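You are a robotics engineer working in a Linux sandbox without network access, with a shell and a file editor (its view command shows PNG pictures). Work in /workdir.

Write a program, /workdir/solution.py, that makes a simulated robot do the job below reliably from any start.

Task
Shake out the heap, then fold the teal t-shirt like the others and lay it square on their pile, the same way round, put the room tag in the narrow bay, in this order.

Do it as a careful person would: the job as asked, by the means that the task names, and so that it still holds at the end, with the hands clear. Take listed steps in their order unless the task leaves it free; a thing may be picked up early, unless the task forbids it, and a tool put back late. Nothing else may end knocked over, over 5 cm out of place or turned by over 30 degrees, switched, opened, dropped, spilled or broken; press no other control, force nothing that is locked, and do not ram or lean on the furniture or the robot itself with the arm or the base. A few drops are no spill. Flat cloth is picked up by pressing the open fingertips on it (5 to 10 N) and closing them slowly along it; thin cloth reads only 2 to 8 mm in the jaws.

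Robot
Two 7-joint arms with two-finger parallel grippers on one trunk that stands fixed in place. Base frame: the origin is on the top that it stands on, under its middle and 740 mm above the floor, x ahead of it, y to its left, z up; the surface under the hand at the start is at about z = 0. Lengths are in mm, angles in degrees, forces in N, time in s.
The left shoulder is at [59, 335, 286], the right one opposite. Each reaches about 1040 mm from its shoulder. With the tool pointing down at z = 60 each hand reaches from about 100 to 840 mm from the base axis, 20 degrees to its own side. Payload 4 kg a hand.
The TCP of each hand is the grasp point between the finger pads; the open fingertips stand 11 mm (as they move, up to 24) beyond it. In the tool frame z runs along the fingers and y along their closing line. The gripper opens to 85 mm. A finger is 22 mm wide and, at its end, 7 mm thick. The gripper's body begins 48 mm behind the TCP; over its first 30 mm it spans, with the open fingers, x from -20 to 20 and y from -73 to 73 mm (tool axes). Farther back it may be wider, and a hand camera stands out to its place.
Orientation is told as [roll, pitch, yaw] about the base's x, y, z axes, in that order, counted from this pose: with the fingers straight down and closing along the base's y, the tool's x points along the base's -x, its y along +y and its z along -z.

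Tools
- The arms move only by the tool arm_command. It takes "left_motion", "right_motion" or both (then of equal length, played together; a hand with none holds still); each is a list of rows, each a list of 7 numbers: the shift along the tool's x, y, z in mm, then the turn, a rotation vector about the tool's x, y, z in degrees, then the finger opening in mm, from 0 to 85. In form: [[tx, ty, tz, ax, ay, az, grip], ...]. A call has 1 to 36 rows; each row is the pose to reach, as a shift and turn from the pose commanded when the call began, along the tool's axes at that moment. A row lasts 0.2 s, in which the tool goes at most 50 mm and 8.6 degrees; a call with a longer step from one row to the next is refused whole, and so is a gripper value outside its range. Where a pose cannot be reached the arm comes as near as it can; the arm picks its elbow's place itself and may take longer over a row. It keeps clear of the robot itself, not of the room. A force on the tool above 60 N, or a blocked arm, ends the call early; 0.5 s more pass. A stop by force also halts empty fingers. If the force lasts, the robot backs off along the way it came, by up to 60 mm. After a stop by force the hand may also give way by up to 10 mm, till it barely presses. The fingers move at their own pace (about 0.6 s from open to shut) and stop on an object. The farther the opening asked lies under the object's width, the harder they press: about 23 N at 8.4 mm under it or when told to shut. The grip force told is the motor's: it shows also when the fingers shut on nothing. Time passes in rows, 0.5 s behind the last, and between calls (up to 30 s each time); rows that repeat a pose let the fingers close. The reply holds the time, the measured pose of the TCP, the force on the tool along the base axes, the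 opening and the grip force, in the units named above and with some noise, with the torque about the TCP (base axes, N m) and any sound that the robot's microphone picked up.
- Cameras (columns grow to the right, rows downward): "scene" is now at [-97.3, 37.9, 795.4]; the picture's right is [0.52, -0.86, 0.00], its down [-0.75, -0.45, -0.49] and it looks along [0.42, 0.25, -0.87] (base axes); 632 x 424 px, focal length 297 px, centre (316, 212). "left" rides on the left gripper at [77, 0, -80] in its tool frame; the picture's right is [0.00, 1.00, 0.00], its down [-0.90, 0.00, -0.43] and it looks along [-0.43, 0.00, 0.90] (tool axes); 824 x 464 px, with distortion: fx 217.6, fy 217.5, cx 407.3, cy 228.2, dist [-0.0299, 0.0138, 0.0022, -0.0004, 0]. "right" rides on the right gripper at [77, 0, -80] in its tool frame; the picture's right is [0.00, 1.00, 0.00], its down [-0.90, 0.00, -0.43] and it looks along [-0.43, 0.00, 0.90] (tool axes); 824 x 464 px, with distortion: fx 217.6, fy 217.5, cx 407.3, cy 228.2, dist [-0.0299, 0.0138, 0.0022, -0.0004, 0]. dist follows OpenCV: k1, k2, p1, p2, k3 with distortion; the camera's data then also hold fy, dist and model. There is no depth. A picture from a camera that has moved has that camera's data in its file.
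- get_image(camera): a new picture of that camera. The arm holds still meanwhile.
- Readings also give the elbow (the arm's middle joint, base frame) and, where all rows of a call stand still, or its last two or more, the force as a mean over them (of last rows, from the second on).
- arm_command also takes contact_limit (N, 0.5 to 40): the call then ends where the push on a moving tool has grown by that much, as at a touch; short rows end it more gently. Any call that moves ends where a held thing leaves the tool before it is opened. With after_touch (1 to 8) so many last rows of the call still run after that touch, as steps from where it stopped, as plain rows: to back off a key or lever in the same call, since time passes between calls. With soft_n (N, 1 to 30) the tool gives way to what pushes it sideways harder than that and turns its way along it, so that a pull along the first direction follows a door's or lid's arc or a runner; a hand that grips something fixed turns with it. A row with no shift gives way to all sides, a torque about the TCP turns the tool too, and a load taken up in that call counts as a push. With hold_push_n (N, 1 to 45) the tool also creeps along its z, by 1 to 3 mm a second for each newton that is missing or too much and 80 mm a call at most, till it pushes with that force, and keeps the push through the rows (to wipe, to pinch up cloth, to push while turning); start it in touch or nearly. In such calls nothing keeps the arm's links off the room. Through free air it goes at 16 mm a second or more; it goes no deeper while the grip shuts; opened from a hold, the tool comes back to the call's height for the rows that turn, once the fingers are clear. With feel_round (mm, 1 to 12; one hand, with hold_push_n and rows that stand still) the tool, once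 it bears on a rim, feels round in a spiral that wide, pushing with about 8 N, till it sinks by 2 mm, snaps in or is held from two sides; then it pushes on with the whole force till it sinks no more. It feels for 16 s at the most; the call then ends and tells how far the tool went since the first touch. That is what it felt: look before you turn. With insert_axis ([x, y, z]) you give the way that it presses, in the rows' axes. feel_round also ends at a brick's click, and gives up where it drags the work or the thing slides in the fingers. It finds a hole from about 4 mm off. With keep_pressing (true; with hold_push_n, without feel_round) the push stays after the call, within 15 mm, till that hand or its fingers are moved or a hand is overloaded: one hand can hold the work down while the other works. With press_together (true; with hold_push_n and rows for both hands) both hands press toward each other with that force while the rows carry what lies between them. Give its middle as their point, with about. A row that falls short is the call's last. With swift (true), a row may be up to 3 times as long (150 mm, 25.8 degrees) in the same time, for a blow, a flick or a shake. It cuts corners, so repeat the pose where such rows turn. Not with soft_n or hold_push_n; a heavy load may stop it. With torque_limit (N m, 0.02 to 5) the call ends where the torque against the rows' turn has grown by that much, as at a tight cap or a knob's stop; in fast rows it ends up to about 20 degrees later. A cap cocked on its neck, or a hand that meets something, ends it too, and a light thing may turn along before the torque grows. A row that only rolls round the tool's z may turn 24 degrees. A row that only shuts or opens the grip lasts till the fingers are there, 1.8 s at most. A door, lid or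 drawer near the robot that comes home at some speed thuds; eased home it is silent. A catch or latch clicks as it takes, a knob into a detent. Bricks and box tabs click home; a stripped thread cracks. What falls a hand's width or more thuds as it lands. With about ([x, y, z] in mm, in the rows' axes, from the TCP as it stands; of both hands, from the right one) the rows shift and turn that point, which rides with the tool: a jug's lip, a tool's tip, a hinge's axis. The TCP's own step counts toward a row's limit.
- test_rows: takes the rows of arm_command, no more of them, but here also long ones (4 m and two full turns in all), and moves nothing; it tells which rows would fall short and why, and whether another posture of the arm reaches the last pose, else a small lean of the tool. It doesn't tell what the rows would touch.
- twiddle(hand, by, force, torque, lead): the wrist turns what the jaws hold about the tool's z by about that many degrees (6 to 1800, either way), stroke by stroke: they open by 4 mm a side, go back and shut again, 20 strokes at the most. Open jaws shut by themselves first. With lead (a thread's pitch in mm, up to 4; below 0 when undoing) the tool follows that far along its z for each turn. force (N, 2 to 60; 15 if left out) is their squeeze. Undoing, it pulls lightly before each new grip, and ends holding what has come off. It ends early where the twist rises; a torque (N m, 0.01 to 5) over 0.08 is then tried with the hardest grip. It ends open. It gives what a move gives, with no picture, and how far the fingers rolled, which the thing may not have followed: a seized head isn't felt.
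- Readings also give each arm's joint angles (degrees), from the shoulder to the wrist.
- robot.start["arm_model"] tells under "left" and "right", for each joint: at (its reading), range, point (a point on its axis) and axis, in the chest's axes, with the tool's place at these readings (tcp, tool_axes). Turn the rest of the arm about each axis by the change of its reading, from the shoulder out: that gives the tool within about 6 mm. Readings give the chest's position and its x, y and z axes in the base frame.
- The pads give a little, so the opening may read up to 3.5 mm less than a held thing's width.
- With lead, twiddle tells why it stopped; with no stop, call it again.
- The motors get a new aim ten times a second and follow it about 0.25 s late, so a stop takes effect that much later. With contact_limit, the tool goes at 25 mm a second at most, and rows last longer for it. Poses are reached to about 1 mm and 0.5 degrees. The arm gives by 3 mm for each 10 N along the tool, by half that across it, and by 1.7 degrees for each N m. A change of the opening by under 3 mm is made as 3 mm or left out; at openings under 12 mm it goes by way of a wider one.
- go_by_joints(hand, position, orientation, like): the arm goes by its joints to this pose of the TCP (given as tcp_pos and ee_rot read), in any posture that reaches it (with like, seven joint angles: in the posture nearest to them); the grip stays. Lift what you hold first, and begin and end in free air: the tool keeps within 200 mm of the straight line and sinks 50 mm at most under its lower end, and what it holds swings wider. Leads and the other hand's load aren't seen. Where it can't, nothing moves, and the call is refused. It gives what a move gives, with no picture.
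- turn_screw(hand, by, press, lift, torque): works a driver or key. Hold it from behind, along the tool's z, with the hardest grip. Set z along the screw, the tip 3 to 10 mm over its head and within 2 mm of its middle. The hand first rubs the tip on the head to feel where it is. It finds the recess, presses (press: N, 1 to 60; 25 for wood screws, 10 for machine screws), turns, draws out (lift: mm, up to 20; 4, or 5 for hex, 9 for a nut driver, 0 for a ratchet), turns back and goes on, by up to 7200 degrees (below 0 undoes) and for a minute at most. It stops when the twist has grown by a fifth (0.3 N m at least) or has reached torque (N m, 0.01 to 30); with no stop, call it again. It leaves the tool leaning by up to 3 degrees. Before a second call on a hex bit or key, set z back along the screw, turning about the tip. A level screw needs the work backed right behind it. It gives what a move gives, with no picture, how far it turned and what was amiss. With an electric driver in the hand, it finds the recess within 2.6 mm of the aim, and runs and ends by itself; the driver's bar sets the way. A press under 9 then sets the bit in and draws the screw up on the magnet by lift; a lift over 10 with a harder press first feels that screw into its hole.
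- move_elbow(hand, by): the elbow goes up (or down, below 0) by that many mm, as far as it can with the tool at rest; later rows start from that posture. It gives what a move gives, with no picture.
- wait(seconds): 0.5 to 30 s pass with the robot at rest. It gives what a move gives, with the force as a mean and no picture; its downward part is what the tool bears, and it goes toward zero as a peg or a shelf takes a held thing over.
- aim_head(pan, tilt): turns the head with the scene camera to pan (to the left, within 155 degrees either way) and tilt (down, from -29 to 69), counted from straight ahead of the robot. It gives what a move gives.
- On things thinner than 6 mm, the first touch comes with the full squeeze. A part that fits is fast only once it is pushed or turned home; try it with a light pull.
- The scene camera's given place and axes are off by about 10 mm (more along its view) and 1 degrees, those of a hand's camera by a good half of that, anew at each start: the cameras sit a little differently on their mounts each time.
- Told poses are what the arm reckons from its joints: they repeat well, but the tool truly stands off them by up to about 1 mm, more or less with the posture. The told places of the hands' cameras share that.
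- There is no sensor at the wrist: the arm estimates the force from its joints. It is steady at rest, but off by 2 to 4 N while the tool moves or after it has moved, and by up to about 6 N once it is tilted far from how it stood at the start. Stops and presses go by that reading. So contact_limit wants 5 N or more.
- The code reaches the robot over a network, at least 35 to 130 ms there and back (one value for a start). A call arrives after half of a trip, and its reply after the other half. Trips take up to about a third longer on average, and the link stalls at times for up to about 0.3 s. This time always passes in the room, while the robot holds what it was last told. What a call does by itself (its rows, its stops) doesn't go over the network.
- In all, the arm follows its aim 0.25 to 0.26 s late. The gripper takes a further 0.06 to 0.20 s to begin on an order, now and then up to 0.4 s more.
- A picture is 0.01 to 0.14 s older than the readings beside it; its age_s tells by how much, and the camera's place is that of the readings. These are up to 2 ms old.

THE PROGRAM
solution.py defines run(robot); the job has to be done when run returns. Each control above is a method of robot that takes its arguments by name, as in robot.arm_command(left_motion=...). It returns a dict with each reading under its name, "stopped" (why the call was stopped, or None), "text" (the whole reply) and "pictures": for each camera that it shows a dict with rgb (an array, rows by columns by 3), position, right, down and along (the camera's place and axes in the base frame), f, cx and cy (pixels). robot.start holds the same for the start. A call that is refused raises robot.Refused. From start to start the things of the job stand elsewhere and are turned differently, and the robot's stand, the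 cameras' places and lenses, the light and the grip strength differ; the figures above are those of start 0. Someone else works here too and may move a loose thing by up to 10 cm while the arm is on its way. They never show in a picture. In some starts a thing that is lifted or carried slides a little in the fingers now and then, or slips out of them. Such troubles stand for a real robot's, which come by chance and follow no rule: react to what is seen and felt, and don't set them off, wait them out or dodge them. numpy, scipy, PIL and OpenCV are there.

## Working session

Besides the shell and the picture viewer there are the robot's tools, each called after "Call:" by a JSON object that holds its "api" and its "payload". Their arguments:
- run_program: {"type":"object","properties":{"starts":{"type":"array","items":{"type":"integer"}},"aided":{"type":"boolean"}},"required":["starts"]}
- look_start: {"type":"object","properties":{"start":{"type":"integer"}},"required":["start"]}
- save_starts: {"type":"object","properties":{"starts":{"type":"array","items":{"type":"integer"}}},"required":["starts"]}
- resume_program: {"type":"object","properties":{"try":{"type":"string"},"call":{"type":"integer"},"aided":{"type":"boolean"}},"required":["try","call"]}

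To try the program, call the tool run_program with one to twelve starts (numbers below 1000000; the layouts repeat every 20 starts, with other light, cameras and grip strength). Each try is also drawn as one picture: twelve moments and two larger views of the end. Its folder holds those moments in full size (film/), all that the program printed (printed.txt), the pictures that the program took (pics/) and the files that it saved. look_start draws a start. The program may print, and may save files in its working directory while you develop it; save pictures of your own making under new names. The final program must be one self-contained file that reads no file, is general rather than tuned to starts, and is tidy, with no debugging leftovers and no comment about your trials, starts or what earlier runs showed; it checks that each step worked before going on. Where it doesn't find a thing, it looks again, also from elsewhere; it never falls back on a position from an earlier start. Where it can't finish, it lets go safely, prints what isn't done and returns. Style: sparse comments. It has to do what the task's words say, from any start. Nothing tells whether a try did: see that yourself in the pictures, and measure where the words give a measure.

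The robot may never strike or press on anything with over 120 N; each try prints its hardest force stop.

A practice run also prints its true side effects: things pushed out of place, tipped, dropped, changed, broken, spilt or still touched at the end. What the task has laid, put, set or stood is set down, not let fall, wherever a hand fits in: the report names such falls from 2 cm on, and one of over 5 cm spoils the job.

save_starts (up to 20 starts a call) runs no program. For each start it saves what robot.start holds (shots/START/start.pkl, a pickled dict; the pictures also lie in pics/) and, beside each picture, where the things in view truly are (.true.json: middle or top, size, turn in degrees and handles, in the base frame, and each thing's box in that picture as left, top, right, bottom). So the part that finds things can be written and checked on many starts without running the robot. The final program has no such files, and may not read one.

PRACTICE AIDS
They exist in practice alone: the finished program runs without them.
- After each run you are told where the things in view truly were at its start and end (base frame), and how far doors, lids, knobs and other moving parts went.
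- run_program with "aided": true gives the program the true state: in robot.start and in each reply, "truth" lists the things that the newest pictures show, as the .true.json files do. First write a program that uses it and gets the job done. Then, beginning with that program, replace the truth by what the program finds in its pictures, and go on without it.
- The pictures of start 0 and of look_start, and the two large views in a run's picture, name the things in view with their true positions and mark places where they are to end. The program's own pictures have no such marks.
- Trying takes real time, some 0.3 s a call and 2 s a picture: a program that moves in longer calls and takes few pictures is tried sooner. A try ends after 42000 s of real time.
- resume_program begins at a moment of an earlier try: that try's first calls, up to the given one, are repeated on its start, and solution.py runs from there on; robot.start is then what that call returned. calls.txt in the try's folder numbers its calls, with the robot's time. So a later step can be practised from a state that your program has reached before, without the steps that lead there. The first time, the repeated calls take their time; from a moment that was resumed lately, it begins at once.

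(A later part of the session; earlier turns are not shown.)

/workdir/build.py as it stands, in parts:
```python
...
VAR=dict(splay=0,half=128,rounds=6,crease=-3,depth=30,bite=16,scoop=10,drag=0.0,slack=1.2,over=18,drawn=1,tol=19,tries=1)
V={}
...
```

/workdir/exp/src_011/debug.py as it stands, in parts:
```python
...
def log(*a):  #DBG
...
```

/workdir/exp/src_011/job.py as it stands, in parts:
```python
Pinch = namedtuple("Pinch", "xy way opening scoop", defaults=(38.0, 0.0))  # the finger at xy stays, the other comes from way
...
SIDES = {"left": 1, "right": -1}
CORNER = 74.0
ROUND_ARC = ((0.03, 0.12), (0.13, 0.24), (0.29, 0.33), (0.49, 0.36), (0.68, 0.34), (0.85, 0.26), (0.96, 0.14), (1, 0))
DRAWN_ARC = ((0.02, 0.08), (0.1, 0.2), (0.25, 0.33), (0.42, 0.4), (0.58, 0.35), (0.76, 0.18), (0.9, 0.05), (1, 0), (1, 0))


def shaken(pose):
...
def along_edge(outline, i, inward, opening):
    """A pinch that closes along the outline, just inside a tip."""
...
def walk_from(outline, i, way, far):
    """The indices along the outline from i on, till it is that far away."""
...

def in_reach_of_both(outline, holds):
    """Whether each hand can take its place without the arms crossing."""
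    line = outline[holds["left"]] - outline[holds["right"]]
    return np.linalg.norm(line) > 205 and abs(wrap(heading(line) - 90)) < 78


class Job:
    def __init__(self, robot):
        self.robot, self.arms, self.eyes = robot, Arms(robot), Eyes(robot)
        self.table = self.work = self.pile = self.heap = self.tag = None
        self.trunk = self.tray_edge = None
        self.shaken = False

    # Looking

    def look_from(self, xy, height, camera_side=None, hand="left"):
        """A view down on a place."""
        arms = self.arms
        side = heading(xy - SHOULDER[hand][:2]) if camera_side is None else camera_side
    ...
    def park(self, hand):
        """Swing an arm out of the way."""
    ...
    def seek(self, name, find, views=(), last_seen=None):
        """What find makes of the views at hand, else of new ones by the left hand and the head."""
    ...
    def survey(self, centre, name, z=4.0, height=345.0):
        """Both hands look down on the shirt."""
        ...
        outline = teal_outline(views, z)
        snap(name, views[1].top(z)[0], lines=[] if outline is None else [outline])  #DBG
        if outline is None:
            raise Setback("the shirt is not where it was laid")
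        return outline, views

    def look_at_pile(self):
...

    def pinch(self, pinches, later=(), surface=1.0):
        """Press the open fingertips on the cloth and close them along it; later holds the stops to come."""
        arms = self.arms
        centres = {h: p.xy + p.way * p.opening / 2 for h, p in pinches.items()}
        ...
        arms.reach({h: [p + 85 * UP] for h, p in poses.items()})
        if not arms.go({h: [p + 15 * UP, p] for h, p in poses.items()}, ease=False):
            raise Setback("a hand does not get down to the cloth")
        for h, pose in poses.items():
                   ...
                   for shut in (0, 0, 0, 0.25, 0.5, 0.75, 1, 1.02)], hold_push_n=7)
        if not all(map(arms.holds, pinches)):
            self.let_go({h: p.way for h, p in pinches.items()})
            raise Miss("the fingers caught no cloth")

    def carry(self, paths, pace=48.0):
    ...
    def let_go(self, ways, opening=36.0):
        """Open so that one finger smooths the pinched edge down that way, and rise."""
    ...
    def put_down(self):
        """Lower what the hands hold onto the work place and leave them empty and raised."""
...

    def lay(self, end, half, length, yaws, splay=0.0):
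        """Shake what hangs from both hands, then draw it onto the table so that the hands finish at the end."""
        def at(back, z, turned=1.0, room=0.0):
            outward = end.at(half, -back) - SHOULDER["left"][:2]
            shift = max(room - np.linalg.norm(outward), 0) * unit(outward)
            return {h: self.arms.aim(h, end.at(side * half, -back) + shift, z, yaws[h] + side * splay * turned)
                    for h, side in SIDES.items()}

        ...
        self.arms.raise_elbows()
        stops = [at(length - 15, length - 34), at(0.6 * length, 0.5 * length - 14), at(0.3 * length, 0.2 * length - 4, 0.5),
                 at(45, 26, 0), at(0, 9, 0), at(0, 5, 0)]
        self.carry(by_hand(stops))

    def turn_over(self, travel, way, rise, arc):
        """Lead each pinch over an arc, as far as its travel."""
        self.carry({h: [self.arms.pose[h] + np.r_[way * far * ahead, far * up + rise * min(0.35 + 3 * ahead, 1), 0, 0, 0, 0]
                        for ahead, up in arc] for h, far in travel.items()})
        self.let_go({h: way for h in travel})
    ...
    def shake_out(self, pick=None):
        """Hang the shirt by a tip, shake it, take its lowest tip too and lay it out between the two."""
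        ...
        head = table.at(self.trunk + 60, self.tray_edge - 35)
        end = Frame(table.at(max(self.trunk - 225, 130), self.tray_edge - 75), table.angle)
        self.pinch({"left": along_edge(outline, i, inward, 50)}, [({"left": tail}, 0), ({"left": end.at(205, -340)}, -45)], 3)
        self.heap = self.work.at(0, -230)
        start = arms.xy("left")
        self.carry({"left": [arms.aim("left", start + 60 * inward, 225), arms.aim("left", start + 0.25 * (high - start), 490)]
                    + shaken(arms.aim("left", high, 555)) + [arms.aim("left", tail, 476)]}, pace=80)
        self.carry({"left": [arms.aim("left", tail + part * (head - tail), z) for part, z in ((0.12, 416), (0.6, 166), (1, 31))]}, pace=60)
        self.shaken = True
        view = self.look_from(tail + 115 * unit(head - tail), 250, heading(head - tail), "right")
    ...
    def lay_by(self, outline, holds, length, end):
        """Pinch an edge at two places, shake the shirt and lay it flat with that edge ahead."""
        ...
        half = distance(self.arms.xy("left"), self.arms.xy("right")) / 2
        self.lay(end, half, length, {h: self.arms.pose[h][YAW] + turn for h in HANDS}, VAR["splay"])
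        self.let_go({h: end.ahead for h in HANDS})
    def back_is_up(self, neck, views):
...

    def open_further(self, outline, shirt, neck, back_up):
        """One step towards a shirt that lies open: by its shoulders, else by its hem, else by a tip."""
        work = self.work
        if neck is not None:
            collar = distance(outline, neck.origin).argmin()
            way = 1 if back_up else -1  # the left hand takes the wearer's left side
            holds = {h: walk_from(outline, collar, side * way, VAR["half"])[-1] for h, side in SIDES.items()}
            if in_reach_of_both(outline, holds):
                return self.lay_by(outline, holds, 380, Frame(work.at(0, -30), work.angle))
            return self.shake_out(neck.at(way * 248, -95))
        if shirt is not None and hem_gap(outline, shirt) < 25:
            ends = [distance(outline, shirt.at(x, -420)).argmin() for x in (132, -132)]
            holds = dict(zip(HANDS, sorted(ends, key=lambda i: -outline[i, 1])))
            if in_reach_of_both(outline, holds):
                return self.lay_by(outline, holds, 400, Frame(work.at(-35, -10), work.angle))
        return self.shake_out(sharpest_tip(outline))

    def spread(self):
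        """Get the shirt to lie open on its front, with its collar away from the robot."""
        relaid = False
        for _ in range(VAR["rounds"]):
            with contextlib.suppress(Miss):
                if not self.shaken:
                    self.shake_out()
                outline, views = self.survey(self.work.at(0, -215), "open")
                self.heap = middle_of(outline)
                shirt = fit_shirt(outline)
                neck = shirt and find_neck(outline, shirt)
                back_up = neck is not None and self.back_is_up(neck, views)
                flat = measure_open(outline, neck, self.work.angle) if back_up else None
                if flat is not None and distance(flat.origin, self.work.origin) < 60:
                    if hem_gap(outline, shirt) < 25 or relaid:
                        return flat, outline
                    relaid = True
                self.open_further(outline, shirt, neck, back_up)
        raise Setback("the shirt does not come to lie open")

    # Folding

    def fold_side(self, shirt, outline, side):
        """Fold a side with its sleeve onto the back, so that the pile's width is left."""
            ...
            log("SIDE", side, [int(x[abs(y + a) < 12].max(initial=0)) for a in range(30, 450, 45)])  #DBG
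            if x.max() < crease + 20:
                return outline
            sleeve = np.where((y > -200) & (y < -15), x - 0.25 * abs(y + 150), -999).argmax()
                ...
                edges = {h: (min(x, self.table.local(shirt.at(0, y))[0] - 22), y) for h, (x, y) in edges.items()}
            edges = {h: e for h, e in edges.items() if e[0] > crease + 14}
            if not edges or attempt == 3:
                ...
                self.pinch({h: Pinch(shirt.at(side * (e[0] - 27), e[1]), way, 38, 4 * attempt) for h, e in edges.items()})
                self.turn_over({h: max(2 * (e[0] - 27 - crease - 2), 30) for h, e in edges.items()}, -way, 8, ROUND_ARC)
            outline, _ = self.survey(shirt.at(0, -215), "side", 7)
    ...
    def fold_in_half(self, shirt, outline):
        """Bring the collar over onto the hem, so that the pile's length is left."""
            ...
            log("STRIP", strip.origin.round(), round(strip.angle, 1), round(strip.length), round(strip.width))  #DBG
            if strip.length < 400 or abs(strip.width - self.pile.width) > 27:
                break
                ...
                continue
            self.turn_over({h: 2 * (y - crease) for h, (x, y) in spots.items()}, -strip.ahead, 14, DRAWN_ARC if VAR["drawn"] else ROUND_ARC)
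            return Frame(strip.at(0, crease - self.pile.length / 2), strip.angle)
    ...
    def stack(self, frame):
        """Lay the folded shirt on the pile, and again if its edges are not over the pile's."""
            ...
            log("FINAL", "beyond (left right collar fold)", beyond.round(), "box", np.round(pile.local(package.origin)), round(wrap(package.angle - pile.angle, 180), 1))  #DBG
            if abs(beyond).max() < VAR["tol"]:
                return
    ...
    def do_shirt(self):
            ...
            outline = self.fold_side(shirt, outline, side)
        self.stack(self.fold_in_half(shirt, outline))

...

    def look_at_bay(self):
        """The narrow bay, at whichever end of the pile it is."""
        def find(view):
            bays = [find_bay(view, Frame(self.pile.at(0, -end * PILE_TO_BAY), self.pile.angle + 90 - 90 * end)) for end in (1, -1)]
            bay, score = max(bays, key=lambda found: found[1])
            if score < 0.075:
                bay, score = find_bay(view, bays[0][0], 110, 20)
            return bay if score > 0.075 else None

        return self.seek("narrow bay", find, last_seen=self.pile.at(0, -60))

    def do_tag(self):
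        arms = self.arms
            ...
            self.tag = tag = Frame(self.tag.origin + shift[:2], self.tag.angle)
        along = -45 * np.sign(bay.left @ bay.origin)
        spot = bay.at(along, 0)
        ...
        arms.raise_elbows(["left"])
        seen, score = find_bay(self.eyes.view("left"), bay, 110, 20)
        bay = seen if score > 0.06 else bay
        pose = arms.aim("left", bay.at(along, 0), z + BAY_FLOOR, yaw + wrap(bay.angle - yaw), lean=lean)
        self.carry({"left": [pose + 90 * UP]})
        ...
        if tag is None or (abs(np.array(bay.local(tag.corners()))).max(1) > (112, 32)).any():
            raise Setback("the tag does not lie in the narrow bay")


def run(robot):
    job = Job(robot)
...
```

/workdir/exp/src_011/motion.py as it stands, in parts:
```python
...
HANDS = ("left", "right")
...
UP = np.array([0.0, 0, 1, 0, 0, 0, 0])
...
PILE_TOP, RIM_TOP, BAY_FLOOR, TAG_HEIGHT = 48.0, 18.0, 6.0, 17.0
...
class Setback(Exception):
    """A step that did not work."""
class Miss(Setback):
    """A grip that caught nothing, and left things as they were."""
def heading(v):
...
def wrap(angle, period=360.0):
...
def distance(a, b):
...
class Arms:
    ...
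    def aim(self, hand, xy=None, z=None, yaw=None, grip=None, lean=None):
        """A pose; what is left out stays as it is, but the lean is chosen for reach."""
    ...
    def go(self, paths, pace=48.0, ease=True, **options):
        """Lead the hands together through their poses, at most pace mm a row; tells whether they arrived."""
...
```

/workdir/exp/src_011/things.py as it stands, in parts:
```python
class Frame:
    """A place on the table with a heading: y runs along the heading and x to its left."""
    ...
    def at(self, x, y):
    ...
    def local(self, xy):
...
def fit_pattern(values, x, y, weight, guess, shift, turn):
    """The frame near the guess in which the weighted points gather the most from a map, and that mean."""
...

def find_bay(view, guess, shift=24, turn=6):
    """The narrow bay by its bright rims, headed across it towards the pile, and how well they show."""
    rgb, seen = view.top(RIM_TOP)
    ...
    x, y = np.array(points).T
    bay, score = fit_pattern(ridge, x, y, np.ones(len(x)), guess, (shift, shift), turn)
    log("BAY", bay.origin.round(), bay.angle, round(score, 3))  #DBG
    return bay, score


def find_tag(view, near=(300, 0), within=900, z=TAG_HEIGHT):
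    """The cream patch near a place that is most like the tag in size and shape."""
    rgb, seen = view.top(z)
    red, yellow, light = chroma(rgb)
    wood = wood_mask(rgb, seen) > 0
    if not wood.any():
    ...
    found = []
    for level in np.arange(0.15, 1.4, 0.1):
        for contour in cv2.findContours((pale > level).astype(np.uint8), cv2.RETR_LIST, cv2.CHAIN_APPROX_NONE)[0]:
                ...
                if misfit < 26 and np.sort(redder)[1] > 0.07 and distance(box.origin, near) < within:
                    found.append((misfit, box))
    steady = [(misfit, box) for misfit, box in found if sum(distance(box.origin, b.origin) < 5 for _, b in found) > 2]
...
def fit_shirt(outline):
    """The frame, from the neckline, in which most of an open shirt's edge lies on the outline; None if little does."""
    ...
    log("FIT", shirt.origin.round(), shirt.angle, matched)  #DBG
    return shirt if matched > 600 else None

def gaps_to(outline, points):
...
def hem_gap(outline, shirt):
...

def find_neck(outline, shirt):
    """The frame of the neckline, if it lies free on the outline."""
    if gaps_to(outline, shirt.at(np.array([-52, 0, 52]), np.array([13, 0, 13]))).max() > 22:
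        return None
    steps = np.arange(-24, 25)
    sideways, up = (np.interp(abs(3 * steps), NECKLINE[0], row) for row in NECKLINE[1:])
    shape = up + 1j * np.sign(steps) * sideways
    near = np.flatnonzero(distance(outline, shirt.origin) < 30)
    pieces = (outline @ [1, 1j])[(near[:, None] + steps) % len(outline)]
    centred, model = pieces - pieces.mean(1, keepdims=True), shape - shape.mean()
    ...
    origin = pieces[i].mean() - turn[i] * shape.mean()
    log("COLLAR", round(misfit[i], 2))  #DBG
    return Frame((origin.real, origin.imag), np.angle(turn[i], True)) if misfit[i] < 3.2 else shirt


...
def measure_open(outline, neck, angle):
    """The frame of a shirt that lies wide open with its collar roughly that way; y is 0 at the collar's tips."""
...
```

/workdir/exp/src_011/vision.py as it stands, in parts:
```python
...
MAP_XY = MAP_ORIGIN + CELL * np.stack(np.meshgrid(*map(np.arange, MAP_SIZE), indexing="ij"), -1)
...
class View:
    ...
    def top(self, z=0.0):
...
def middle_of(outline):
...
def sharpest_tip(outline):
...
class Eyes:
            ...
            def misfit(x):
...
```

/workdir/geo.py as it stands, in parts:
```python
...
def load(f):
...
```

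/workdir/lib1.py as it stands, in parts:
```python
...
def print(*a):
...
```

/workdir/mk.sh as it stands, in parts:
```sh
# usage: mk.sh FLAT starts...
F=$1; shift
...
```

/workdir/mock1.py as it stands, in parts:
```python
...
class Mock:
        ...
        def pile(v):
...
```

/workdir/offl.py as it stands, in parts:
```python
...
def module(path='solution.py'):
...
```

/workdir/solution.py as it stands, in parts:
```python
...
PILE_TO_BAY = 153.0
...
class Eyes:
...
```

```bash
cd /workdir && python - <<'E'
import re
p='src/things.py';s=open(p).read()
s=s.replace("return shirt if matched > 600 else None","return shirt if matched > 580 else None")
s=s.replace('''def find_neck(outline, shirt):
    """The frame of the neckline, if it lies free on the outline."""
    if gaps_to(outline, shirt.at(np.array([-52, 0, 52]), np.array([13, 0, 13]))).max() > 22:
        return None
    steps = np.arange(-24, 25)
''','''def collar_gap(outline, shirt):
    return gaps_to(outline, shirt.at(np.array([-52, 0, 52]), np.array([13, 0, 13]))).max()


def shoulder_gap(outline, neck):
    return gaps_to(outline, neck.at(np.array([-140, -105, 105, 140]), np.array([-33, -16, -16, -33]))).max()


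def find_neck(outline, shirt):
    """The frame of the neckline, if it lies free on the outline."""
    near = np.flatnonzero(distance(outline, shirt.origin) < 50)
    if not len(near):
        return None
    steps = np.arange(-24, 25)
''')
s=s.replace('''    near = np.flatnonzero(distance(outline, shirt.origin) < 30)
    pieces''','''    pieces''')
s=s.replace('''    log("COLLAR", round(misfit[i], 2))  #DBG
    return Frame((origin.real, origin.imag), np.angle(turn[i], True)) if misfit[i] < 3.2 else shirt
''','''    neck, close = Frame((origin.real, origin.imag), np.angle(turn[i], True)), collar_gap(outline, shirt) < 22
    log("COLLAR", round(misfit[i], 2), round(wrap(neck.angle - shirt.angle)), "gap", round(collar_gap(outline, shirt)), "hem", round(hem_gap(outline, shirt)), "shoulder", round(shoulder_gap(outline, neck)), round(shoulder_gap(outline, shirt)))  #DBG
    if misfit[i] < (3.2 if close else 2.6) and abs(wrap(neck.angle - shirt.angle)) < 35:
        return neck
    return shirt if close else None
''')
open(p,'w').write(s)
E
python build.py; cat > t11.py <<'E'
import t5,pickle,numpy as np,offl,sys
S=t5.S
D=pickle.load(open('exp/outl.pkl','rb'))
for k,(run,a,b,o) in enumerate(D):
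    if run<'009': continue
    L=[];S.log=lambda *a:L.append(a)
    F=S.fit_shirt(o)
    if F is None: continue
    n=S.find_neck(o,F)
    print(run,a[:3],L[0][2:],*(L[1][1:] if len(L)>1 else ()),'NONE' if n is None else '*' if n is F else '')
E
python t11.py | sed -e 's/np.int64//g'
```

```text
009_start0 036 (42, (840)) NONE
009_start11 036 (44, (924)) NONE
009_start11 063 (172, (678)) 1.32 -2 gap 3 hem 167 shoulder 3 3 
009_start13 037 (186, (846)) 1.24 -1 gap 4 hem 186 shoulder 8 9 
009_start13 050 (46, (1134)) 1.1 -5 gap 7 hem 3 shoulder 15 11 
009_start13 060 (46, (720)) 0.81 -3 gap 7 hem 40 shoulder 53 66 
009_start2 036 (40, (828)) NONE
009_start4 035 (40, (864)) NONE
009_start8 035 (188, (846)) 0.95 1 gap 4 hem 184 shoulder 21 20 
009_start8 050 (44, (1104)) 1.35 -2 gap 5 hem 15 shoulder 7 4 
009_start8 060 (44, (780)) 1.42 -2 gap 5 hem 53 shoulder 46 55 
010_start0 036 (42, (828)) NONE
010_start0 049 (226, (828)) 2.51 1 gap 3 hem 4 shoulder 17 14 
010_start0 060 (228, (972)) 2.24 -1 gap 4 hem 8 shoulder 15 13 
010_start0 072 (226, (1236)) 1.23 2 gap 8 hem 4 shoulder 9 7 
010_start0 084 (224, (1302)) 0.83 0 gap 5 hem 5 shoulder 9 5 
010_start12 037 (40, (954)) NONE
010_start12 049 (224, (1314)) 2.09 -2 gap 4 hem 16 shoulder 8 4 
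010_start12 061 (226, (1260)) 1.24 -1 gap 3 hem 3 shoulder 8 8 
010_start12 074 (224, (1482)) 1.18 0 gap 2 hem 5 shoulder 7 6 
010_start12 087 (224, (1308)) 1.3 -2 gap 8 hem 3 shoulder 15 7 
010_start14 035 (46, (810)) NONE
010_start14 049 (226, (1140)) 1.66 -3 gap 7 hem 13 shoulder 7 6 
010_start14 080 (116, (774)) 7.07 -24 gap 46 hem 24 shoulder 54 90 NONE
010_start14 107 (264, (654)) 1.27 2 gap 6 hem 199 shoulder 5 4 
010_start3 035 (40, (906)) NONE
010_start3 047 (230, (1380)) 1.23 -2 gap 3 hem 8 shoulder 9 9 
010_start3 061 (224, (1290)) 1.65 -1 gap 4 hem 5 shoulder 13 9 
010_start3 074 (226, (1224)) 1.92 -1 gap 5 hem 7 shoulder 12 7 
010_start3 087 (226, (1212)) 1.16 -1 gap 3 hem 5 shoulder 10 9 
010_start5 036 (40, (870)) NONE
010_start5 048 (226, (1422)) 1.44 -1 gap 2 hem 5 shoulder 8 8 
010_start5 060 (226, (1308)) 1.39 0 gap 4 hem 6 shoulder 9 7 
010_start5 072 (228, (1350)) 1.31 1 gap 6 hem 3 shoulder 8 3 
010_start5 085 (224, (1170)) 1.69 -1 gap 14 hem 3 shoulder 16 5 
010_start6 035 (190, (750)) 4.77 -5 gap 15 hem 180 shoulder 22 41 *
011_start0 037 (44, (870)) NONE
011_start0 049 (226, (1266)) 2.95 -2 gap 6 hem 7 shoulder 20 17 
011_start0 064 (56, (834)) NONE
011_start0 077 (222, (990)) 2.35 0 gap 3 hem 7 shoulder 13 12 
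011_start0 091 (42, (990)) 2.75 -2 gap 12 hem 6 shoulder 14 3 
011_start0 101 (38, (768)) 2.7 1 gap 17 hem 37 shoulder 45 67 
011_start1 036 (42, (840)) NONE
011_start1 048 (226, (1368)) 2.4 -2 gap 3 hem 9 shoulder 8 7 
011_start1 061 (42, (1260)) 2.36 -1 gap 14 hem 2 shoulder 22 7 
011_start1 072 (42, (846)) 2.38 0 gap 12 hem 47 shoulder 47 63 
011_start12 036 (38, (906)) NONE
011_start12 048 (224, (1398)) 0.94 -1 gap 5 hem 7 shoulder 8 5 
011_start12 062 (42, (1218)) 1.65 -1 gap 11 hem 2 shoulder 12 4 
011_start12 072 (42, (804)) 1.86 0 gap 14 hem 36 shoulder 49 62 
011_start14 035 (42, (852)) NONE
011_start14 046 (40, (816)) NONE
011_start14 055 (40, (816)) NONE
011_start14 065 (38, (804)) NONE
011_start14 074 (40, (822)) NONE
011_start18 035 (186, (786)) 3.34 -4 gap 9 hem 182 shoulder 28 40 *
011_start18 051 (42, (1206)) 0.87 1 gap 2 hem 3 shoulder 21 19 
011_start18 062 (42, (768)) 0.58 0 gap 3 hem 42 shoulder 56 64 
011_start3 035 (40, (864)) NONE
011_start3 047 (226, (1398)) 2.08 -1 gap 4 hem 10 shoulder 8 6 
011_start3 060 (44, (1200)) 1.48 0 gap 10 hem 8 shoulder 12 5 
011_start3 071 (44, (822)) 1.26 0 gap 11 hem 43 shoulder 51 58 
011_start5 036 (186, (750)) 1.26 -1 gap 4 hem 187 shoulder 15 18 
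011_start5 049 (40, (1038)) 2.27 -5 gap 16 hem 4 shoulder 21 10 
011_start5 061 (44, (624)) 1.98 -4 gap 5 hem 51 shoulder 61 65 
011_start6 035 (188, (768)) 6.63 -32 gap 35 hem 182 shoulder 27 50 NONE
011_start6 086 (170, (588)) 1.21 -5 gap 8 hem 171 shoulder 14 13 
011_start6 110 (182, (720)) 1.59 -2 gap 7 hem 186 shoulder 11 12 
011_start6 122 (40, (816)) 2.04 2 gap 19 hem 22 shoulder 15 13 
011_start6 135 (224, (804)) 4.6 9 gap 21 hem 5 shoulder 28 14 *
011_start7 035 (188, (816)) 1.76 -2 gap 7 hem 176 shoulder 32 39 
011_start7 050 (44, (1218)) 1.77 -3 gap 9 hem 6 shoulder 20 19 
011_start7 061 (42, (714)) 1.27 -2 gap 11 hem 30 shoulder 47 64 
```

```bash
cd /workdir && python - <<'E'
p='src/job.py';s=open(p).read()
def rep(a,b,n=1):
    global s
    assert s.count(a)==n,(a,s.count(a))
    s=s.replace(a,b)
rep('''ROUND_ARC = ((0.03, 0.12), (0.13, 0.24), (0.29, 0.33), (0.49, 0.36), (0.68, 0.34), (0.85, 0.26), (0.96, 0.14), (1, 0))
DRAWN_ARC = ((0.02, 0.08), (0.1, 0.2), (0.25, 0.33), (0.42, 0.4), (0.58, 0.35), (0.76, 0.18), (0.9, 0.05), (1, 0), (1, 0))
''','''FOLD_ARC = ((0.03, 0.12), (0.13, 0.24), (0.29, 0.33), (0.49, 0.36), (0.68, 0.34), (0.85, 0.26), (0.96, 0.14), (1, 0))
''')
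rep('''def in_reach_of_both(outline, holds):
    """Whether each hand can take its place without the arms crossing."""
    line = outline[holds["left"]] - outline[holds["right"]]
    return np.linalg.norm(line) > 205 and abs(wrap(heading(line) - 90)) < 78
''','''def in_reach_of_both(outline, holds):
    """Whether each hand can take its place without the arms crossing."""
    line = outline[holds["left"]] - outline[holds["right"]]
    return np.linalg.norm(line) > 205 and abs(wrap(heading(line) - 90)) < 78


def hem_holds(outline, shirt):
    ends = [distance(outline, shirt.at(x, -420)).argmin() for x in (132, -132)]
    holds = dict(zip(HANDS, sorted(ends, key=lambda i: -outline[i, 1])))
    return holds if hem_gap(outline, shirt) < 25 and in_reach_of_both(outline, holds) else None


def shoulder_holds(outline, neck, way):
    """The left hand's place lies that way along the outline from the collar."""
    collar = distance(outline, neck.origin).argmin()
    holds = {h: walk_from(outline, collar, side * way, VAR["half"])[-1] for h, side in SIDES.items()}
    return holds if in_reach_of_both(outline, holds) else None
''')
rep('''        self.shaken = False

    # Looking''','''        self.shaken, self.hem_lays = False, 0

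    # Looking''')
rep('''        if outline is None:
            raise Setback("the shirt is not where it was laid")
''','''        if outline is None:
            self.shaken = False
            raise Miss("the shirt is not where it was laid")
''')
rep('''    def pinch(self, pinches, later=(), surface=1.0):
        """Press the open fingertips on the cloth and close them along it; later holds the stops to come."""
''','''    def pinch(self, pinches, later=(), surface=1.0, feel=False):
        """Press the open fingertips on the cloth and close them along it; later holds the stops to come."""
''')
rep('''        if not arms.go({h: [p + 15 * UP, p] for h, p in poses.items()}, ease=False):
            raise''','''        if feel:
            arms.go({h: [p - surface * UP] for h, p in poses.items()}, ease=False, contact_limit=7)
        elif not arms.go({h: [p + 15 * UP, p] for h, p in poses.items()}, ease=False):
            raise''')
rep('''        if not all(map(arms.holds, pinches)):
            self.let_go({h: p.way for h, p in pinches.items()})
            raise Miss("the fingers caught no cloth")''','''        if min(map(arms.width, pinches)) < 2:
            self.let_go({h: p.way for h, p in pinches.items()})
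            raise Miss("the fingers caught too little cloth")''')
rep('''    def lay(self, end, half, length, yaws, splay=0.0):''','''    def lay(self, end, half, length, yaws):''')
rep('''        def at(back, z, turned=1.0, room=0.0):''','''        def at(back, z, room=0.0):''')
rep('''            return {h: self.arms.aim(h, end.at(side * half, -back) + shift, z, yaws[h] + side * splay * turned)
                    for h, side in SIDES.items()}''','''            return {h: self.arms.aim(h, end.at(side * half, -back) + shift, z, yaws[h]) for h, side in SIDES.items()}''')
rep('''at(0.3 * length, 0.2 * length - 4, 0.5),
                 at(45, 26, 0), at(0, 9, 0), at(0, 5, 0)]''','''at(0.3 * length, 0.2 * length - 4),
                 at(45, 26), at(0, 9), at(0, 5)]''')
rep(''' + turn for h in HANDS}, VAR["splay"])''',''' + turn for h in HANDS})''')
rep('''    def turn_over(self, travel, way, rise, arc):''','''    def turn_over(self, travel, way, rise):''')
rep("for ahead, up in arc]","for ahead, up in FOLD_ARC]")
rep('''        end = Frame(table.at(max(self.trunk - 225, 130), self.tray_edge - 75), table.angle)
        self.pinch({"left": along_edge(outline, i, inward, 50)}, [({"left": tail}, 0), ({"left": end.at(205, -340)}, -45)], 3)
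''','''        aside = 225 + 0.6 * max(570 - self.tray_edge, 0)  # keeps the hem off the mast
        end = Frame(table.at(max(self.trunk - aside, 130), self.tray_edge - 75), table.angle)
        later = [({"left": tail}, 0), ({"left": end.at(205, -340)}, -45)]
        if (abs(np.array(self.pile.local(outline[i]))) < (150, 220)).all():
            self.pinch({"left": Pinch(middle_of(outline) - 20 * inward, inward)}, later, PILE_TOP, feel=True)
        else:
            self.pinch({"left": along_edge(outline, i, inward, 50)}, later, 3)
''')
rep('''        self.carry({"left": [arms.aim("left", start + 60 * inward, 225), arms.aim("left", start + 0.25 * (high - start), 490)]
                    + shaken(arms.aim("left", high, 555)) + [arms.aim("left", tail, 476)]}, pace=80)
        self.carry({"left": [arms.aim("left", tail + part * (head - tail), z) for part, z in ((0.12, 416), (0.6, 166), (1, 31))]}, pace=60)
''','''        descent = ((0, 535), (0.2, 470), (0.65, 190), (1, 31)) if self.shaken else ((0, 476), (0.12, 416), (0.6, 166), (1, 31))
        descent = [arms.aim("left", tail + part * (head - tail), z) for part, z in descent]
        self.carry({"left": [arms.aim("left", start + 60 * inward, 225), arms.aim("left", start + 0.25 * (high - start), 490)]
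                    + shaken(arms.aim("left", high, 555)) + descent[:1]}, pace=80)
        self.carry({"left": descent[1:]}, pace=60)
''')
a=s.index("    def open_further(");b=s.index("    # Folding")
s=s[:a]+'''    def open_further(self, outline, shirt, neck, back_up):
        """One step towards a shirt that lies open: by its hem, else by its shoulders, else by a tip."""
        work = self.work
        holds = hem_holds(outline, shirt)
        if holds and (neck is None or back_up and shirt.ahead @ work.ahead > 0.5):
            self.lay_by(outline, holds, 400, Frame(work.at(-15, -10), work.angle))
            self.hem_lays += 1
            return
        if neck is None:
            holds = collar_gap(outline, shirt) < 50 and (shoulder_holds(outline, shirt, 1) or shoulder_holds(outline, shirt, -1))
            tip = sharpest_tip(outline)
        else:
            way = 1 if back_up else -1  # the left hand takes the wearer's left side
            holds, tip = shoulder_holds(outline, neck, way), neck.at(way * 248, -95)
        if holds:
            self.lay_by(outline, holds, 380, Frame(work.at(0, -30), work.angle))
        else:
            self.shake_out(tip)

    def spread(self):
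        """Get the shirt to lie open on its front, with its collar away from the robot."""
        self.hem_lays = 0
        for step in range(VAR["rounds"]):
            with contextlib.suppress(Miss):
                if not self.shaken:
                    self.shake_out()
                outline, views = self.survey(self.work.at(0, -215), "open")
                self.heap = middle_of(outline)
                shirt = fit_shirt(outline)
                if shirt is None:
                    self.shake_out(sharpest_tip(outline))
                    continue
                neck = find_neck(outline, shirt)
                back_up = neck is not None and self.back_is_up(neck, views)
                flat = measure_open(outline, neck, self.work.angle) if back_up else None
                if flat is not None and distance(flat.origin, self.work.origin) < 60:
                    whole = self.hem_lays and hem_gap(outline, shirt) < 25 and shoulder_gap(outline, shirt) < 14
                    if whole or self.hem_lays > 2 or step > 7:
                        return flat, outline
                self.open_further(outline, shirt, neck, back_up)
        raise Setback("the shirt does not come to lie open")

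'''+s[b:]
rep('''            if x.max() < crease + 20:
                return outline''','''            if x.max() < crease + 27:
                return outline''')
rep('''                self.turn_over({h: max(2 * (e[0] - 27 - crease - 2), 30) for h, e in edges.items()}, -way, 8, ROUND_ARC)''',
'''                self.turn_over({h: max(2 * (e[0] - 29 - crease) + VAR["hem"] * (h == "right"), 30) for h, e in edges.items()}, -way, 8)''')
rep("if e[0] > crease + 14}","if e[0] > crease + 20}")
rep("abs(strip.width - self.pile.width) > 27:","abs(strip.width - self.pile.width + 6) > 28:")
rep(''', -strip.ahead, 14, DRAWN_ARC if VAR["drawn"] else ROUND_ARC)''',''', -strip.ahead, 14)''')
rep('''            if abs(beyond).max() < VAR["tol"]:''','''            if VAR.pop("spoil", "") == "pile": break  #DBG
            if abs(beyond).max() < (23 if attempt else VAR["tol"]):''')
rep('''        self.stack(self.fold_in_half(shirt, outline))''','''        if VAR.get("spoil") == "strip": VAR.pop("spoil"); raise Setback("spoilt")  #DBG
        self.stack(self.fold_in_half(shirt, outline))''')
rep('''            bay, score = max(bays, key=lambda found: found[1])
            if score < 0.075:
                bay, score = find_bay(view, bays[0][0], 110, 20)
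            return bay if score > 0.075 else None

        return self.seek("narrow bay", find, last_seen=self.pile.at(0, -60))''','''            bay, score = max(bays, key=lambda found: found[1])
            if bay is bays[0][0] and score > 0.055:
                return bay
            if score < 0.075:
                bay, score = find_bay(view, bays[0][0], 110, 20)
            return bay if score > 0.075 else None

        return self.seek("narrow bay", find, last_seen=self.pile.at(0, -VAR["baylook"]))''')
rep("along = -45 *","along = -25 *")
a=s.index("def run(robot):")
s=s[:a]+'''    def see_through(self, step, tries, what):
        """Try a step till it has worked, letting go safely after each setback."""
        for _ in range(tries):
            try:
                step()
                return True
            except (Setback, self.robot.Refused) as setback:
                log("SETBACK", setback)  #DBG
                why = setback
            with contextlib.suppress(Setback, self.robot.Refused):
                self.put_down()
        print(f"Not done: {what}, as {why}.")
        return False


def run(robot):
    job = Job(robot)
    VAR.update(VARIANTS.get(tuple(int(round(x)) for x in robot.start["left_tcp_pos"][:2]), {})); log("VARIANT", VAR)  #DBG
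    if job.see_through(job.look_round, 2, "the whole job"):
        job.see_through(job.do_shirt, VAR["tries"], "folding the shirt and laying it on the pile")
        job.see_through(job.do_tag, 8, "putting the tag in the narrow bay")
        job.see_through(lambda: job.park("left"), 2, "drawing the hand back")
'''
s=s.replace('''            raise Setback("the tag does not lie in the narrow bay")


    def see_through''','''            raise Setback("the tag does not lie in the narrow bay")

    def see_through''')
open(p,'w').write(s)
p='src/things.py';s=open(p).read()
rep("np.arange(0.15, 1.4, 0.1)","np.arange(-0.25, 1.4, 0.07)")
rep("def shoulder_gap(outline, neck):\n    return gaps_to(outline, neck.at(","def shoulder_gap(outline, shirt):\n    return gaps_to(outline, shirt.at(")
open(p,'w').write(s)
p='build.py';s=open(p).read()
import re
s=re.sub(r"VAR=dict\(.*\)","VAR=dict(half=128,rounds=11,crease=-8,hem=10,depth=30,bite=16,scoop=10,drag=0.15,slack=1.2,over=16,tol=20,tries=2,baylook=130)",s)
open(p,'w').write(s)
E
python build.py; cat t4.py; grep -h BAY runs/011_start*/log.txt | cut -c1-80 | head -50
```

```text
import offl,cv2,numpy as np,glob,pickle,json,time,re
S=offl.module('solution.py');S.log=lambda *a:L.append(a);L=[]
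def truth(n):
    T={}
    for f in glob.glob(f'shots/{n}/pics/*.true.json'):
        for t in json.load(open(f))['things']: T[t['name']]=t
    return T
def cmp(f,xy,yaw,per=180):
    if f is None: return None
    return np.round(f.local(xy)).astype(int).tolist(),round(S.wrap(f.angle-yaw,per),1),round(f.length),round(f.width)
t0=time.time()
for n in range(20):
    st=pickle.load(open(f'shots/{n}/start.pkl','rb'));v=S.View('scene',st['pictures']['scene']);T=truth(n)
    print(n,cmp(S.find_tag(v,np.array([200,-200]),900),T['room tag']['centre'][:2],T['room tag']['yaw']),end=' | ')
print(time.time()-t0)
for r in sorted(glob.glob('runs/00[89]_start*')):
    n=int(r.split('start')[1]);T=truth(n);b=T['narrow bay'];print(r)
    y=T.get('folded yellow t-shirt',dict(centre=b['top'][:2]+153*S.direction(b['yaw']+90),yaw=b['yaw']))
    o=[];o2=[]
    for v in offl.views(S,r):
        p=S.find_pile(v)
        if p: o.append((v.name,*cmp(p,y['centre'][:2],y['yaw']+90,360)[:2],round(max(L[-1][1])/min(L[-1][1]),1)))
        t=S.find_tag(v,np.array([200,-200]),900)
        if t: o2.append((v.name,*cmp(t,T['room tag']['centre'][:2],T['room tag']['yaw'])))
    print('  PILE',str(o).replace("'","").replace('np.float32','').replace('np.float64','').replace(' ',''));print('  TAG',str(o2).replace("'","").replace('np.float64','').replace(' ',''))
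[3755] BAY [675. 321.] 131.64992014978938 0.097
[3755] BAY [494. 544.] 314.8999201497894 0.009
[3797] BAY [675. 322.] 131.89992014978938 0.098
[3823] TAG IN BAY (array([46.,  1.]), -1)
[3499] BAY [697. 268.] 134.1764489628445 0.058
[3499] BAY [477. 496.] 314.42644896284446 0.01
[3501] BAY [738. 221.] 133.1764489628445 0.061
[3505] BAY [695. 265.] 134.4264489628445 0.074
[3506] BAY [476. 492.] 314.17644896284446 0.056
[3507] BAY [695. 265.] 133.9264489628445 0.074
[3520] BAY [695. 266.] 134.1764489628445 0.072
[3520] BAY [478. 493.] 313.42644896284446 0.051
[3522] BAY [695. 267.] 134.4264489628445 0.072
[3532] BAY [698. 267.] 134.6764489628445 0.072
[3533] BAY [481. 493.] 314.17644896284446 0.056
[3535] BAY [732. 231.] 134.6764489628445 0.074
[3544] BAY [695. 266.] 134.4264489628445 0.073
[3544] BAY [479. 494.] 312.42644896284446 0.044
[3546] BAY [695. 267.] 134.4264489628445 0.073
[3555] BAY [695. 268.] 134.6764489628445 0.072
[3555] BAY [478. 494.] 313.42644896284446 0.055
[3557] BAY [696. 268.] 134.6764489628445 0.072
[3569] BAY [696. 267.] 133.4264489628445 0.065
[3569] BAY [480. 494.] 313.67644896284446 0.038
[3570] BAY [695. 267.] 133.1764489628445 0.065
[3579] BAY [696. 265.] 134.1764489628445 0.068
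[3579] BAY [461. 481.] 312.92644896284446 0.007
[3580] BAY [696. 265.] 134.1764489628445 0.067
[3590] BAY [697. 263.] 133.4264489628445 0.069
[3590] BAY [478. 494.] 314.17644896284446 0.023
[3592] BAY [696. 268.] 135.1764489628445 0.066
[3603] BAY [697. 265.] 134.1764489628445 0.082
[3603] BAY [445. 488.] 308.42644896284446 0.0
[3646] BAY [696. 267.] 133.9264489628445 0.1
[3680] TAG IN BAY (array([47., -1.]), 1)
[3546] BAY [755. 193.] 124.59629919762057 0.078
[3546] BAY [572. 451.] 305.34629919762057 0.015
[3593] BAY [754. 194.] 125.09629919762057 0.098
[3623] TAG IN BAY (array([46., -0.]), 0)
[1474] BAY [689. 162.] 141.20141670716782 0.118
[1474] BAY [461. 339.] 324.7014167071678 0.033
[1517] BAY [689. 161.] 141.20141670716782 0.117
[1517] BAY [464. 343.] 321.4514167071678 0.033
[1551] BAY [688. 164.] 141.20141670716782 0.099
[1574] TAG IN BAY (array([47.,  0.]), 0)
[3339] BAY [758. 275.] 141.83591500310555 0.081
[3339] BAY [507. 475.] 319.3359150031056 0.015
[3395] BAY [758. 276.] 142.08591500310555 0.094
[3427] TAG IN BAY (array([44., -2.]), 0)
[3255] BAY [720. 236.] 131.47060818312164 0.082
```

```bash
cd /workdir && python - <<'E'
p='src/job.py';s=open(p).read()
def rep(a,b,n=1):
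    global s
    assert s.count(a)==n,(a,s.count(a))
    s=s.replace(a,b)
a=s.index("    def look_at_bay(");b=s.index("    def do_tag(")
s=s[:a]+'''    def look_at_bay(self):
        """The narrow bay, at whichever end of the pile it is."""
        ends = [Frame(self.pile.at(0, -end * PILE_TO_BAY), self.pile.angle + 90 - 90 * end) for end in (1, -1)]
        return self.seek("narrow bay", lambda view: find_bay(view, *ends), last_seen=self.pile.at(0, -VAR["baylook"]))

'''+s[b:]
rep('''        seen, score = find_bay(self.eyes.view("left"), bay, 110, 20)
        bay = seen if score > 0.06 else bay
''','''        bay = find_bay(self.eyes.view("left"), bay) or bay
''')
open(p,'w').write(s)
p='src/things.py';s=open(p).read()
rep('''def find_bay(view, guess, shift=24, turn=6):
    """The narrow bay by its bright rims, headed across it towards the pile, and how well they show."""''','''def find_bay(view, likely, *others):
    """The narrow bay by its bright rims, headed across it towards the pile."""''')
rep('''    bay, score = fit_pattern(ridge, x, y, np.ones(len(x)), guess, (shift, shift), turn)
    log("BAY", bay.origin.round(), bay.angle, round(score, 3))  #DBG
    return bay, score
''','''    searches = [(likely, 24, 6, 0.053), *((guess, 24, 6, 0.075) for guess in others), (likely, 110, 20, 0.08)]
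    for guess, shift, turn, least in searches:
        bay, score = fit_pattern(ridge, x, y, np.ones(len(x)), guess, (shift, shift), turn)
        log("BAY", bay.origin.round(), round(bay.angle, 1), round(score, 3))  #DBG
        if score > least:
            return bay
    return None
''')
open(p,'w').write(s)
E
python build.py; cat > t12.py <<'E'
import offl,cv2,numpy as np,glob,sys,time
S=offl.module('solution.py');S.log=lambda *a:None
for r in sorted(glob.glob('runs/%s_start*'%sys.argv[1])):
    o=[];t0=time.process_time();V=offl.views(S,r);t1=time.process_time()
    for v in V:
        t=S.find_tag(v)
        if t: o.append((v.name[:5],tuple(t.origin.round().astype(int).tolist())))
    g=[]
    for n,p in o:
        if g and S.distance(g[-1][0],p)<10: g[-1][1].append(n)
        else: g.append((p,[n]))
    print(r[5:],'%.2f'%((time.process_time()-t1)/len(V)),'; '.join('%s %s x%d'%(p,n[0],len(n)) for p,n in g),'| last',V[-1].name[:5],o[-1][0])
E
python t12.py 011
```

```text
011_start0 0.09 (128, -155) 000_s x6; (639, 294) 163_l x1 | last 163_l 163_l
011_start1 0.07 (142, -195) 000_s x13; (661, 235) 168_l x1 | last 168_l 168_l
011_start12 0.07 (220, -271) 000_r x4; (-25, 823) 072_l x1; (221, -271) 109_s x4; (716, 169) 150_l x1 | last 150_l 150_l
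011_start14 0.07 (156, -323) 000_s x5; (197, -187) 103_s x2; (657, 128) 119_l x1 | last 119_l 119_l
011_start18 0.08 (168, -234) 000_r x8; (730, 241) 143_l x1 | last 143_l 143_l
011_start3 0.07 (165, -227) 000_s x6; (173, -190) 134_s x4; (684, 208) 163_l x1 | last 163_l 163_l
011_start5 0.07 (131, -194) 000_s x5; (671, 241) 106_l x1 | last 106_l 106_l
011_start6 0.08 (227, -285) 000_r x8; (722, 194) 165_l x1 | last 165_l 165_l
011_start7 0.08 (221, -272) 000_r x13; (711, 163) 145_l x23 | last 228_l 228_l
```

```bash
cd /workdir && python - <<'E'
p='src/things.py';s=open(p).read()
def rep(a,b,n=1):
    global s
    assert s.count(a)==n,(a,s.count(a))
    s=s.replace(a,b)
rep('''def find_tag(view, near=(300, 0), within=900, z=TAG_HEIGHT):
    """The cream patch near a place that is most like the tag in size and shape."""
    rgb, seen = view.top(z)
''','''def find_tag(view, near=(300, 0), within=900, z=TAG_HEIGHT):
    """The cream patch near a place that is most like the tag in size and shape."""
    rgb, seen = view.top(z)
    seen &= distance(MAP_XY, view.position[:2]) < 1.5 * view.position[2]
''')
rep("found.append((misfit, box))","found.append((misfit + 0.03 * distance(box.origin, near), box))")
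open(p,'w').write(s)
E
python build.py '2:spoil="strip"' '4:spoil="pile"'; python t12.py 011 | cut -c1-150; sh mk.sh 3 14 0
```

```text
011_start0 0.11 (128, -155) 000_s x6; (639, 294) 163_l x1 | last 163_l 163_l
011_start1 0.10 (142, -195) 000_s x13; (661, 235) 168_l x1 | last 168_l 168_l
011_start12 0.10 (220, -271) 000_r x8; (716, 169) 150_l x1 | last 150_l 150_l
011_start14 0.10 (156, -323) 000_s x5; (197, -187) 103_s x2; (657, 128) 119_l x1 | last 119_l 119_l
011_start18 0.11 (168, -234) 000_r x8; (730, 241) 143_l x1 | last 143_l 143_l
011_start3 0.10 (165, -227) 000_s x6; (173, -190) 134_s x4; (684, 208) 163_l x1 | last 163_l 163_l
011_start5 0.10 (131, -194) 000_s x5; (671, 241) 106_l x1 | last 106_l 106_l
011_start6 0.11 (227, -285) 000_r x7; (722, 194) 165_l x1 | last 165_l 165_l
011_start7 0.12 (221, -272) 000_r x13; (711, 163) 145_l x23 | last 228_l 228_l
--- 14
PLACE trunk 485 tray 466 top 424.0
MOVE 9 {'swift': True} t=8.9 miss 0 l [289, 70, 345, -135, -7, 8] w 85.0 q[57,12,11,82,-2,96,-91] r [413, -118, 345, -135, 0, 0] w 50.0 q[51,14,27,80,-6,87,21] 
  !!SHORT right 17 19 [ 277. -312.  459.] 7 1 14 [ 65.  -2.  59.  84.   1. 115. -51.]
MOVE 19 {'swift': True} t=56.6 miss 0 l [84, -128, 406, -225, 3, -2] w 2.4 q[63,25,-48,60,22,101,-58] r [269, -313, 406, -225, -23, -1] w 2.4 q[62,4,64,87,-2,115,-42] 
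  !!SHORT right 17 19 [ 277. -312.  459.] 6 1 7 [ 68.  -3.  61.  84.   1. 115. -51.]
MOVE 19 {'swift': True} t=94.8 miss 0 l [84, -128, 406, -225, 3, -2] w 2.4 q[80,20,-15,60,8,99,-48] r [269, -313, 406, -225, -23, -1] w 2.4 q[64,5,67,87,-2,115,-42] 
PACKAGE [ 246. -135.] 46.0 239 155 x -80.0 81.0 full 0.93
SETBACK the folded shirt is not of the pile's size
MOVE 3  t=161.7 miss 0 l [211, -13, 260, -135, -1, 2] w 85.0 q[59,13,-9,97,2,73,-113] r [334, -200, 260, -135, -13, -6] w 60.0 q[18,13,-9,98,2,83,18] 
  !!SHORT right 17 19 [ 277. -312.  459.] 7 1 7 [ 14.  -0.  10.  83.  -0. 115. -49.]
MOVE 19 {'swift': True} t=214.5 miss 0 l [84, -128, 406, -225, 3, -2] w 2.4 q[89,19,0,61,3,98,-44] r [269, -313, 406, -225, -23, -1] w 2.4 q[13,3,11,86,-1,114,-48] 
  !!SHORT right 17 19 [ 277. -312.  459.] 7 1 7 [  9.  -0.   5.  83.  -0. 115. -49.]
MOVE 19 {'swift': True} t=251.5 miss 0 l [84, -128, 406, -225, 3, -2] w 2.4 q[74,21,-26,60,12,99,-51] r [269, -313, 406, -225, -23, -1] w 2.4 q[9,3,6,85,-1,114,-48] 
PACKAGE [ 246. -132.] 44.5 239 159 x -84.0 87.0 full 0.95
MOVE 5 {'swift': True} t=317.6 miss 0 r [330, -560, 290, -90, -6, 5] w 50.0 q[-45,13,-6,91,1,84,129] 
PACKAGE [592. 247.] 682.0 241 202 x -114.0 110.0 full 0.89
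FINAL beyond (left right collar fold) [ 17.  19. -13.  28.] box [ -3. -20.] -0.0
MOVE 9 {'swift': True} t=345.5 miss 0 l [725, 237, 146, -128, -2, 9] w 44.0 q[18,64,29,26,-18,95,-57] r [632, 122, 150, -128, -1, 24] w 44.0 q[23,57,-16,46,-8,66,24] 
  !! {'HANDS': (8, [711.0, 252.0, 40.0], [619.0, 144.0, 39.0])}
MOVE 8 {'hold_push_n': 7} t=349.3 miss 45 l [704, 260, 17, -128, -5, 12] w 2.4 q[21,69,30,43,-17,79,-55] r [614, 144, 47, -128, 1, 24] w 2.4 q[25,61,-16,57,-8,49,25] 
PACKAGE [574. 251.] 684.4 241 199 x -116.0 113.0 full 0.88
FINAL beyond (left right collar fold) [31. 11.  1. 10.] box [ 6. -4.] 2.3
MOVE 9 {'swift': True} t=367.5 miss 0 l [701, 251, 148, -126, -7, 10] w 44.0 q[17,65,30,26,-18,100,-58] r [618, 128, 151, -126, -7, 24] w 44.0 q[23,61,-19,38,-8,75,25] 
PACKAGE [590. 235.] 684.7 252 192 x -102.0 104.0 full 0.79
FINAL beyond (left right collar fold) [ 17.   2. -15.  36.] box [  8. -27.] 2.7
SETBACK the shirt does not lie square on the pile
MOVE 3  t=387.8 miss 0 l [550, 261, 280, -188, 0, 0] w 50.0 q[18,26,17,74,-8,81,6] r [330, -560, 290, -90, -6, 5] w 50.0 q[-53,14,-16,90,4,84,127] 
Traceback (most recent call last):
  File "/workdir/mock1.py", line 183, in <module>
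    S.run(m);print('== start',n,'t %.0f awake %.0f'%(m.t,m.awake))
  File "/workdir/solution.py", line 1284, in run
    job.see_through(job.do_tag, 8, "putting the tag in the narrow bay")
  File "/workdir/solution.py", line 1268, in see_through
    step()
  File "/workdir/solution.py", line 1241, in do_tag
    along = -25 * np.sign(bay.left @ bay.origin)
AttributeError: 'tuple' object has no attribute 'left'
--- 0
PLACE trunk 335 tray 590 top 548.0
MOVE 8 {'swift': True} t=17.1 miss 0 l [271, 264, 345, -135, -28, 8] w 85.0 q[19,10,3,91,0,108,-61] r [395, 76, 345, -135, -1, 1] w 50.0 q[60,31,21,55,-13,96,3] 
PACKAGE [222.  66.] 45.9 240 157 x -88.0 86.0 full 0.94
SETBACK the folded shirt is not of the pile's size
MOVE 3  t=173.1 miss 0 l [191, 185, 260, -135, -26, 17] w 85.0 q[4,18,-48,105,3,92,-99] r [315, -2, 260, -135, -3, 4] w 60.0 q[68,15,25,94,-12,71,6] 
PACKAGE [220.  69.] 43.8 238 162 x -86.0 87.0 full 0.95
MOVE 7 {'swift': True} t=335.2 miss 0 r [330, -560, 290, -90, -6, 5] w 50.0 q[-5,16,47,92,-10,85,143] 
PACKAGE [591. 424.] 309.5 225 210 x -114.0 116.0 full 0.90
FINAL beyond (left right collar fold) [ 10.  31. -21.  16.] box [ -8. -19.] -1.5
MOVE 10 {'swift': True} t=363.8 miss 0 l [711, 394, 146, -141, -7, 10] w 44.0 q[0,64,3,25,7,98,-37] r [600, 297, 150, -141, 8, 24] w 44.0 q[50,66,27,26,-39,70,4] 
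PACKAGE [589. 416.] 302.1 251 210 x -122.0 133.0 full 0.83
FINAL beyond (left right collar fold) [ 15.  44. -19.  22.] box [ -1. -23.] -8.9
MOVE 10 {'swift': True} t=385.2 miss 0 l [683, 406, 148, -148, -10, 15] w 44.0 q[2,60,4,36,12,94,-32] r [588, 278, 150, -148, 3, 24] w 44.0 q[48,66,28,26,-43,75,-2] 
PACKAGE [580. 407.] 309.4 230 184 x -100.0 143.0 full 0.88
FINAL beyond (left right collar fold) [ 15.  37. -22.  24.] box [ 12. -24.] -1.6
SETBACK the shirt does not lie square on the pile
MOVE 3  t=405.8 miss 0 l [548, 428, 280, -169, 0, 0] w 50.0 q[-15,27,-7,72,3,81,-2] r [330, -560, 290, -90, -6, 5] w 50.0 q[-9,15,41,92,-9,85,141] 
Traceback (most recent call last):
  File "/workdir/mock1.py", line 183, in <module>
    S.run(m);print('== start',n,'t %.0f awake %.0f'%(m.t,m.awake))
  File "/workdir/solution.py", line 1284, in run
    job.see_through(job.do_tag, 8, "putting the tag in the narrow bay")
  File "/workdir/solution.py", line 1268, in see_through
    step()
  File "/workdir/solution.py", line 1241, in do_tag
    along = -25 * np.sign(bay.left @ bay.origin)
AttributeError: 'tuple' object has no attribute 'left'
```

```bash
cd /workdir && grep -n "find_bay\|FLAT" mock1.py | cut -c1-260
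```

```text
167:        S.find_bay=lambda v,g,*a:(S.Frame(m.T['narrow bay']['top'][:2],m.T['narrow bay']['yaw']+90),.1)
172:        F=os.environ.get('FLAT')
```

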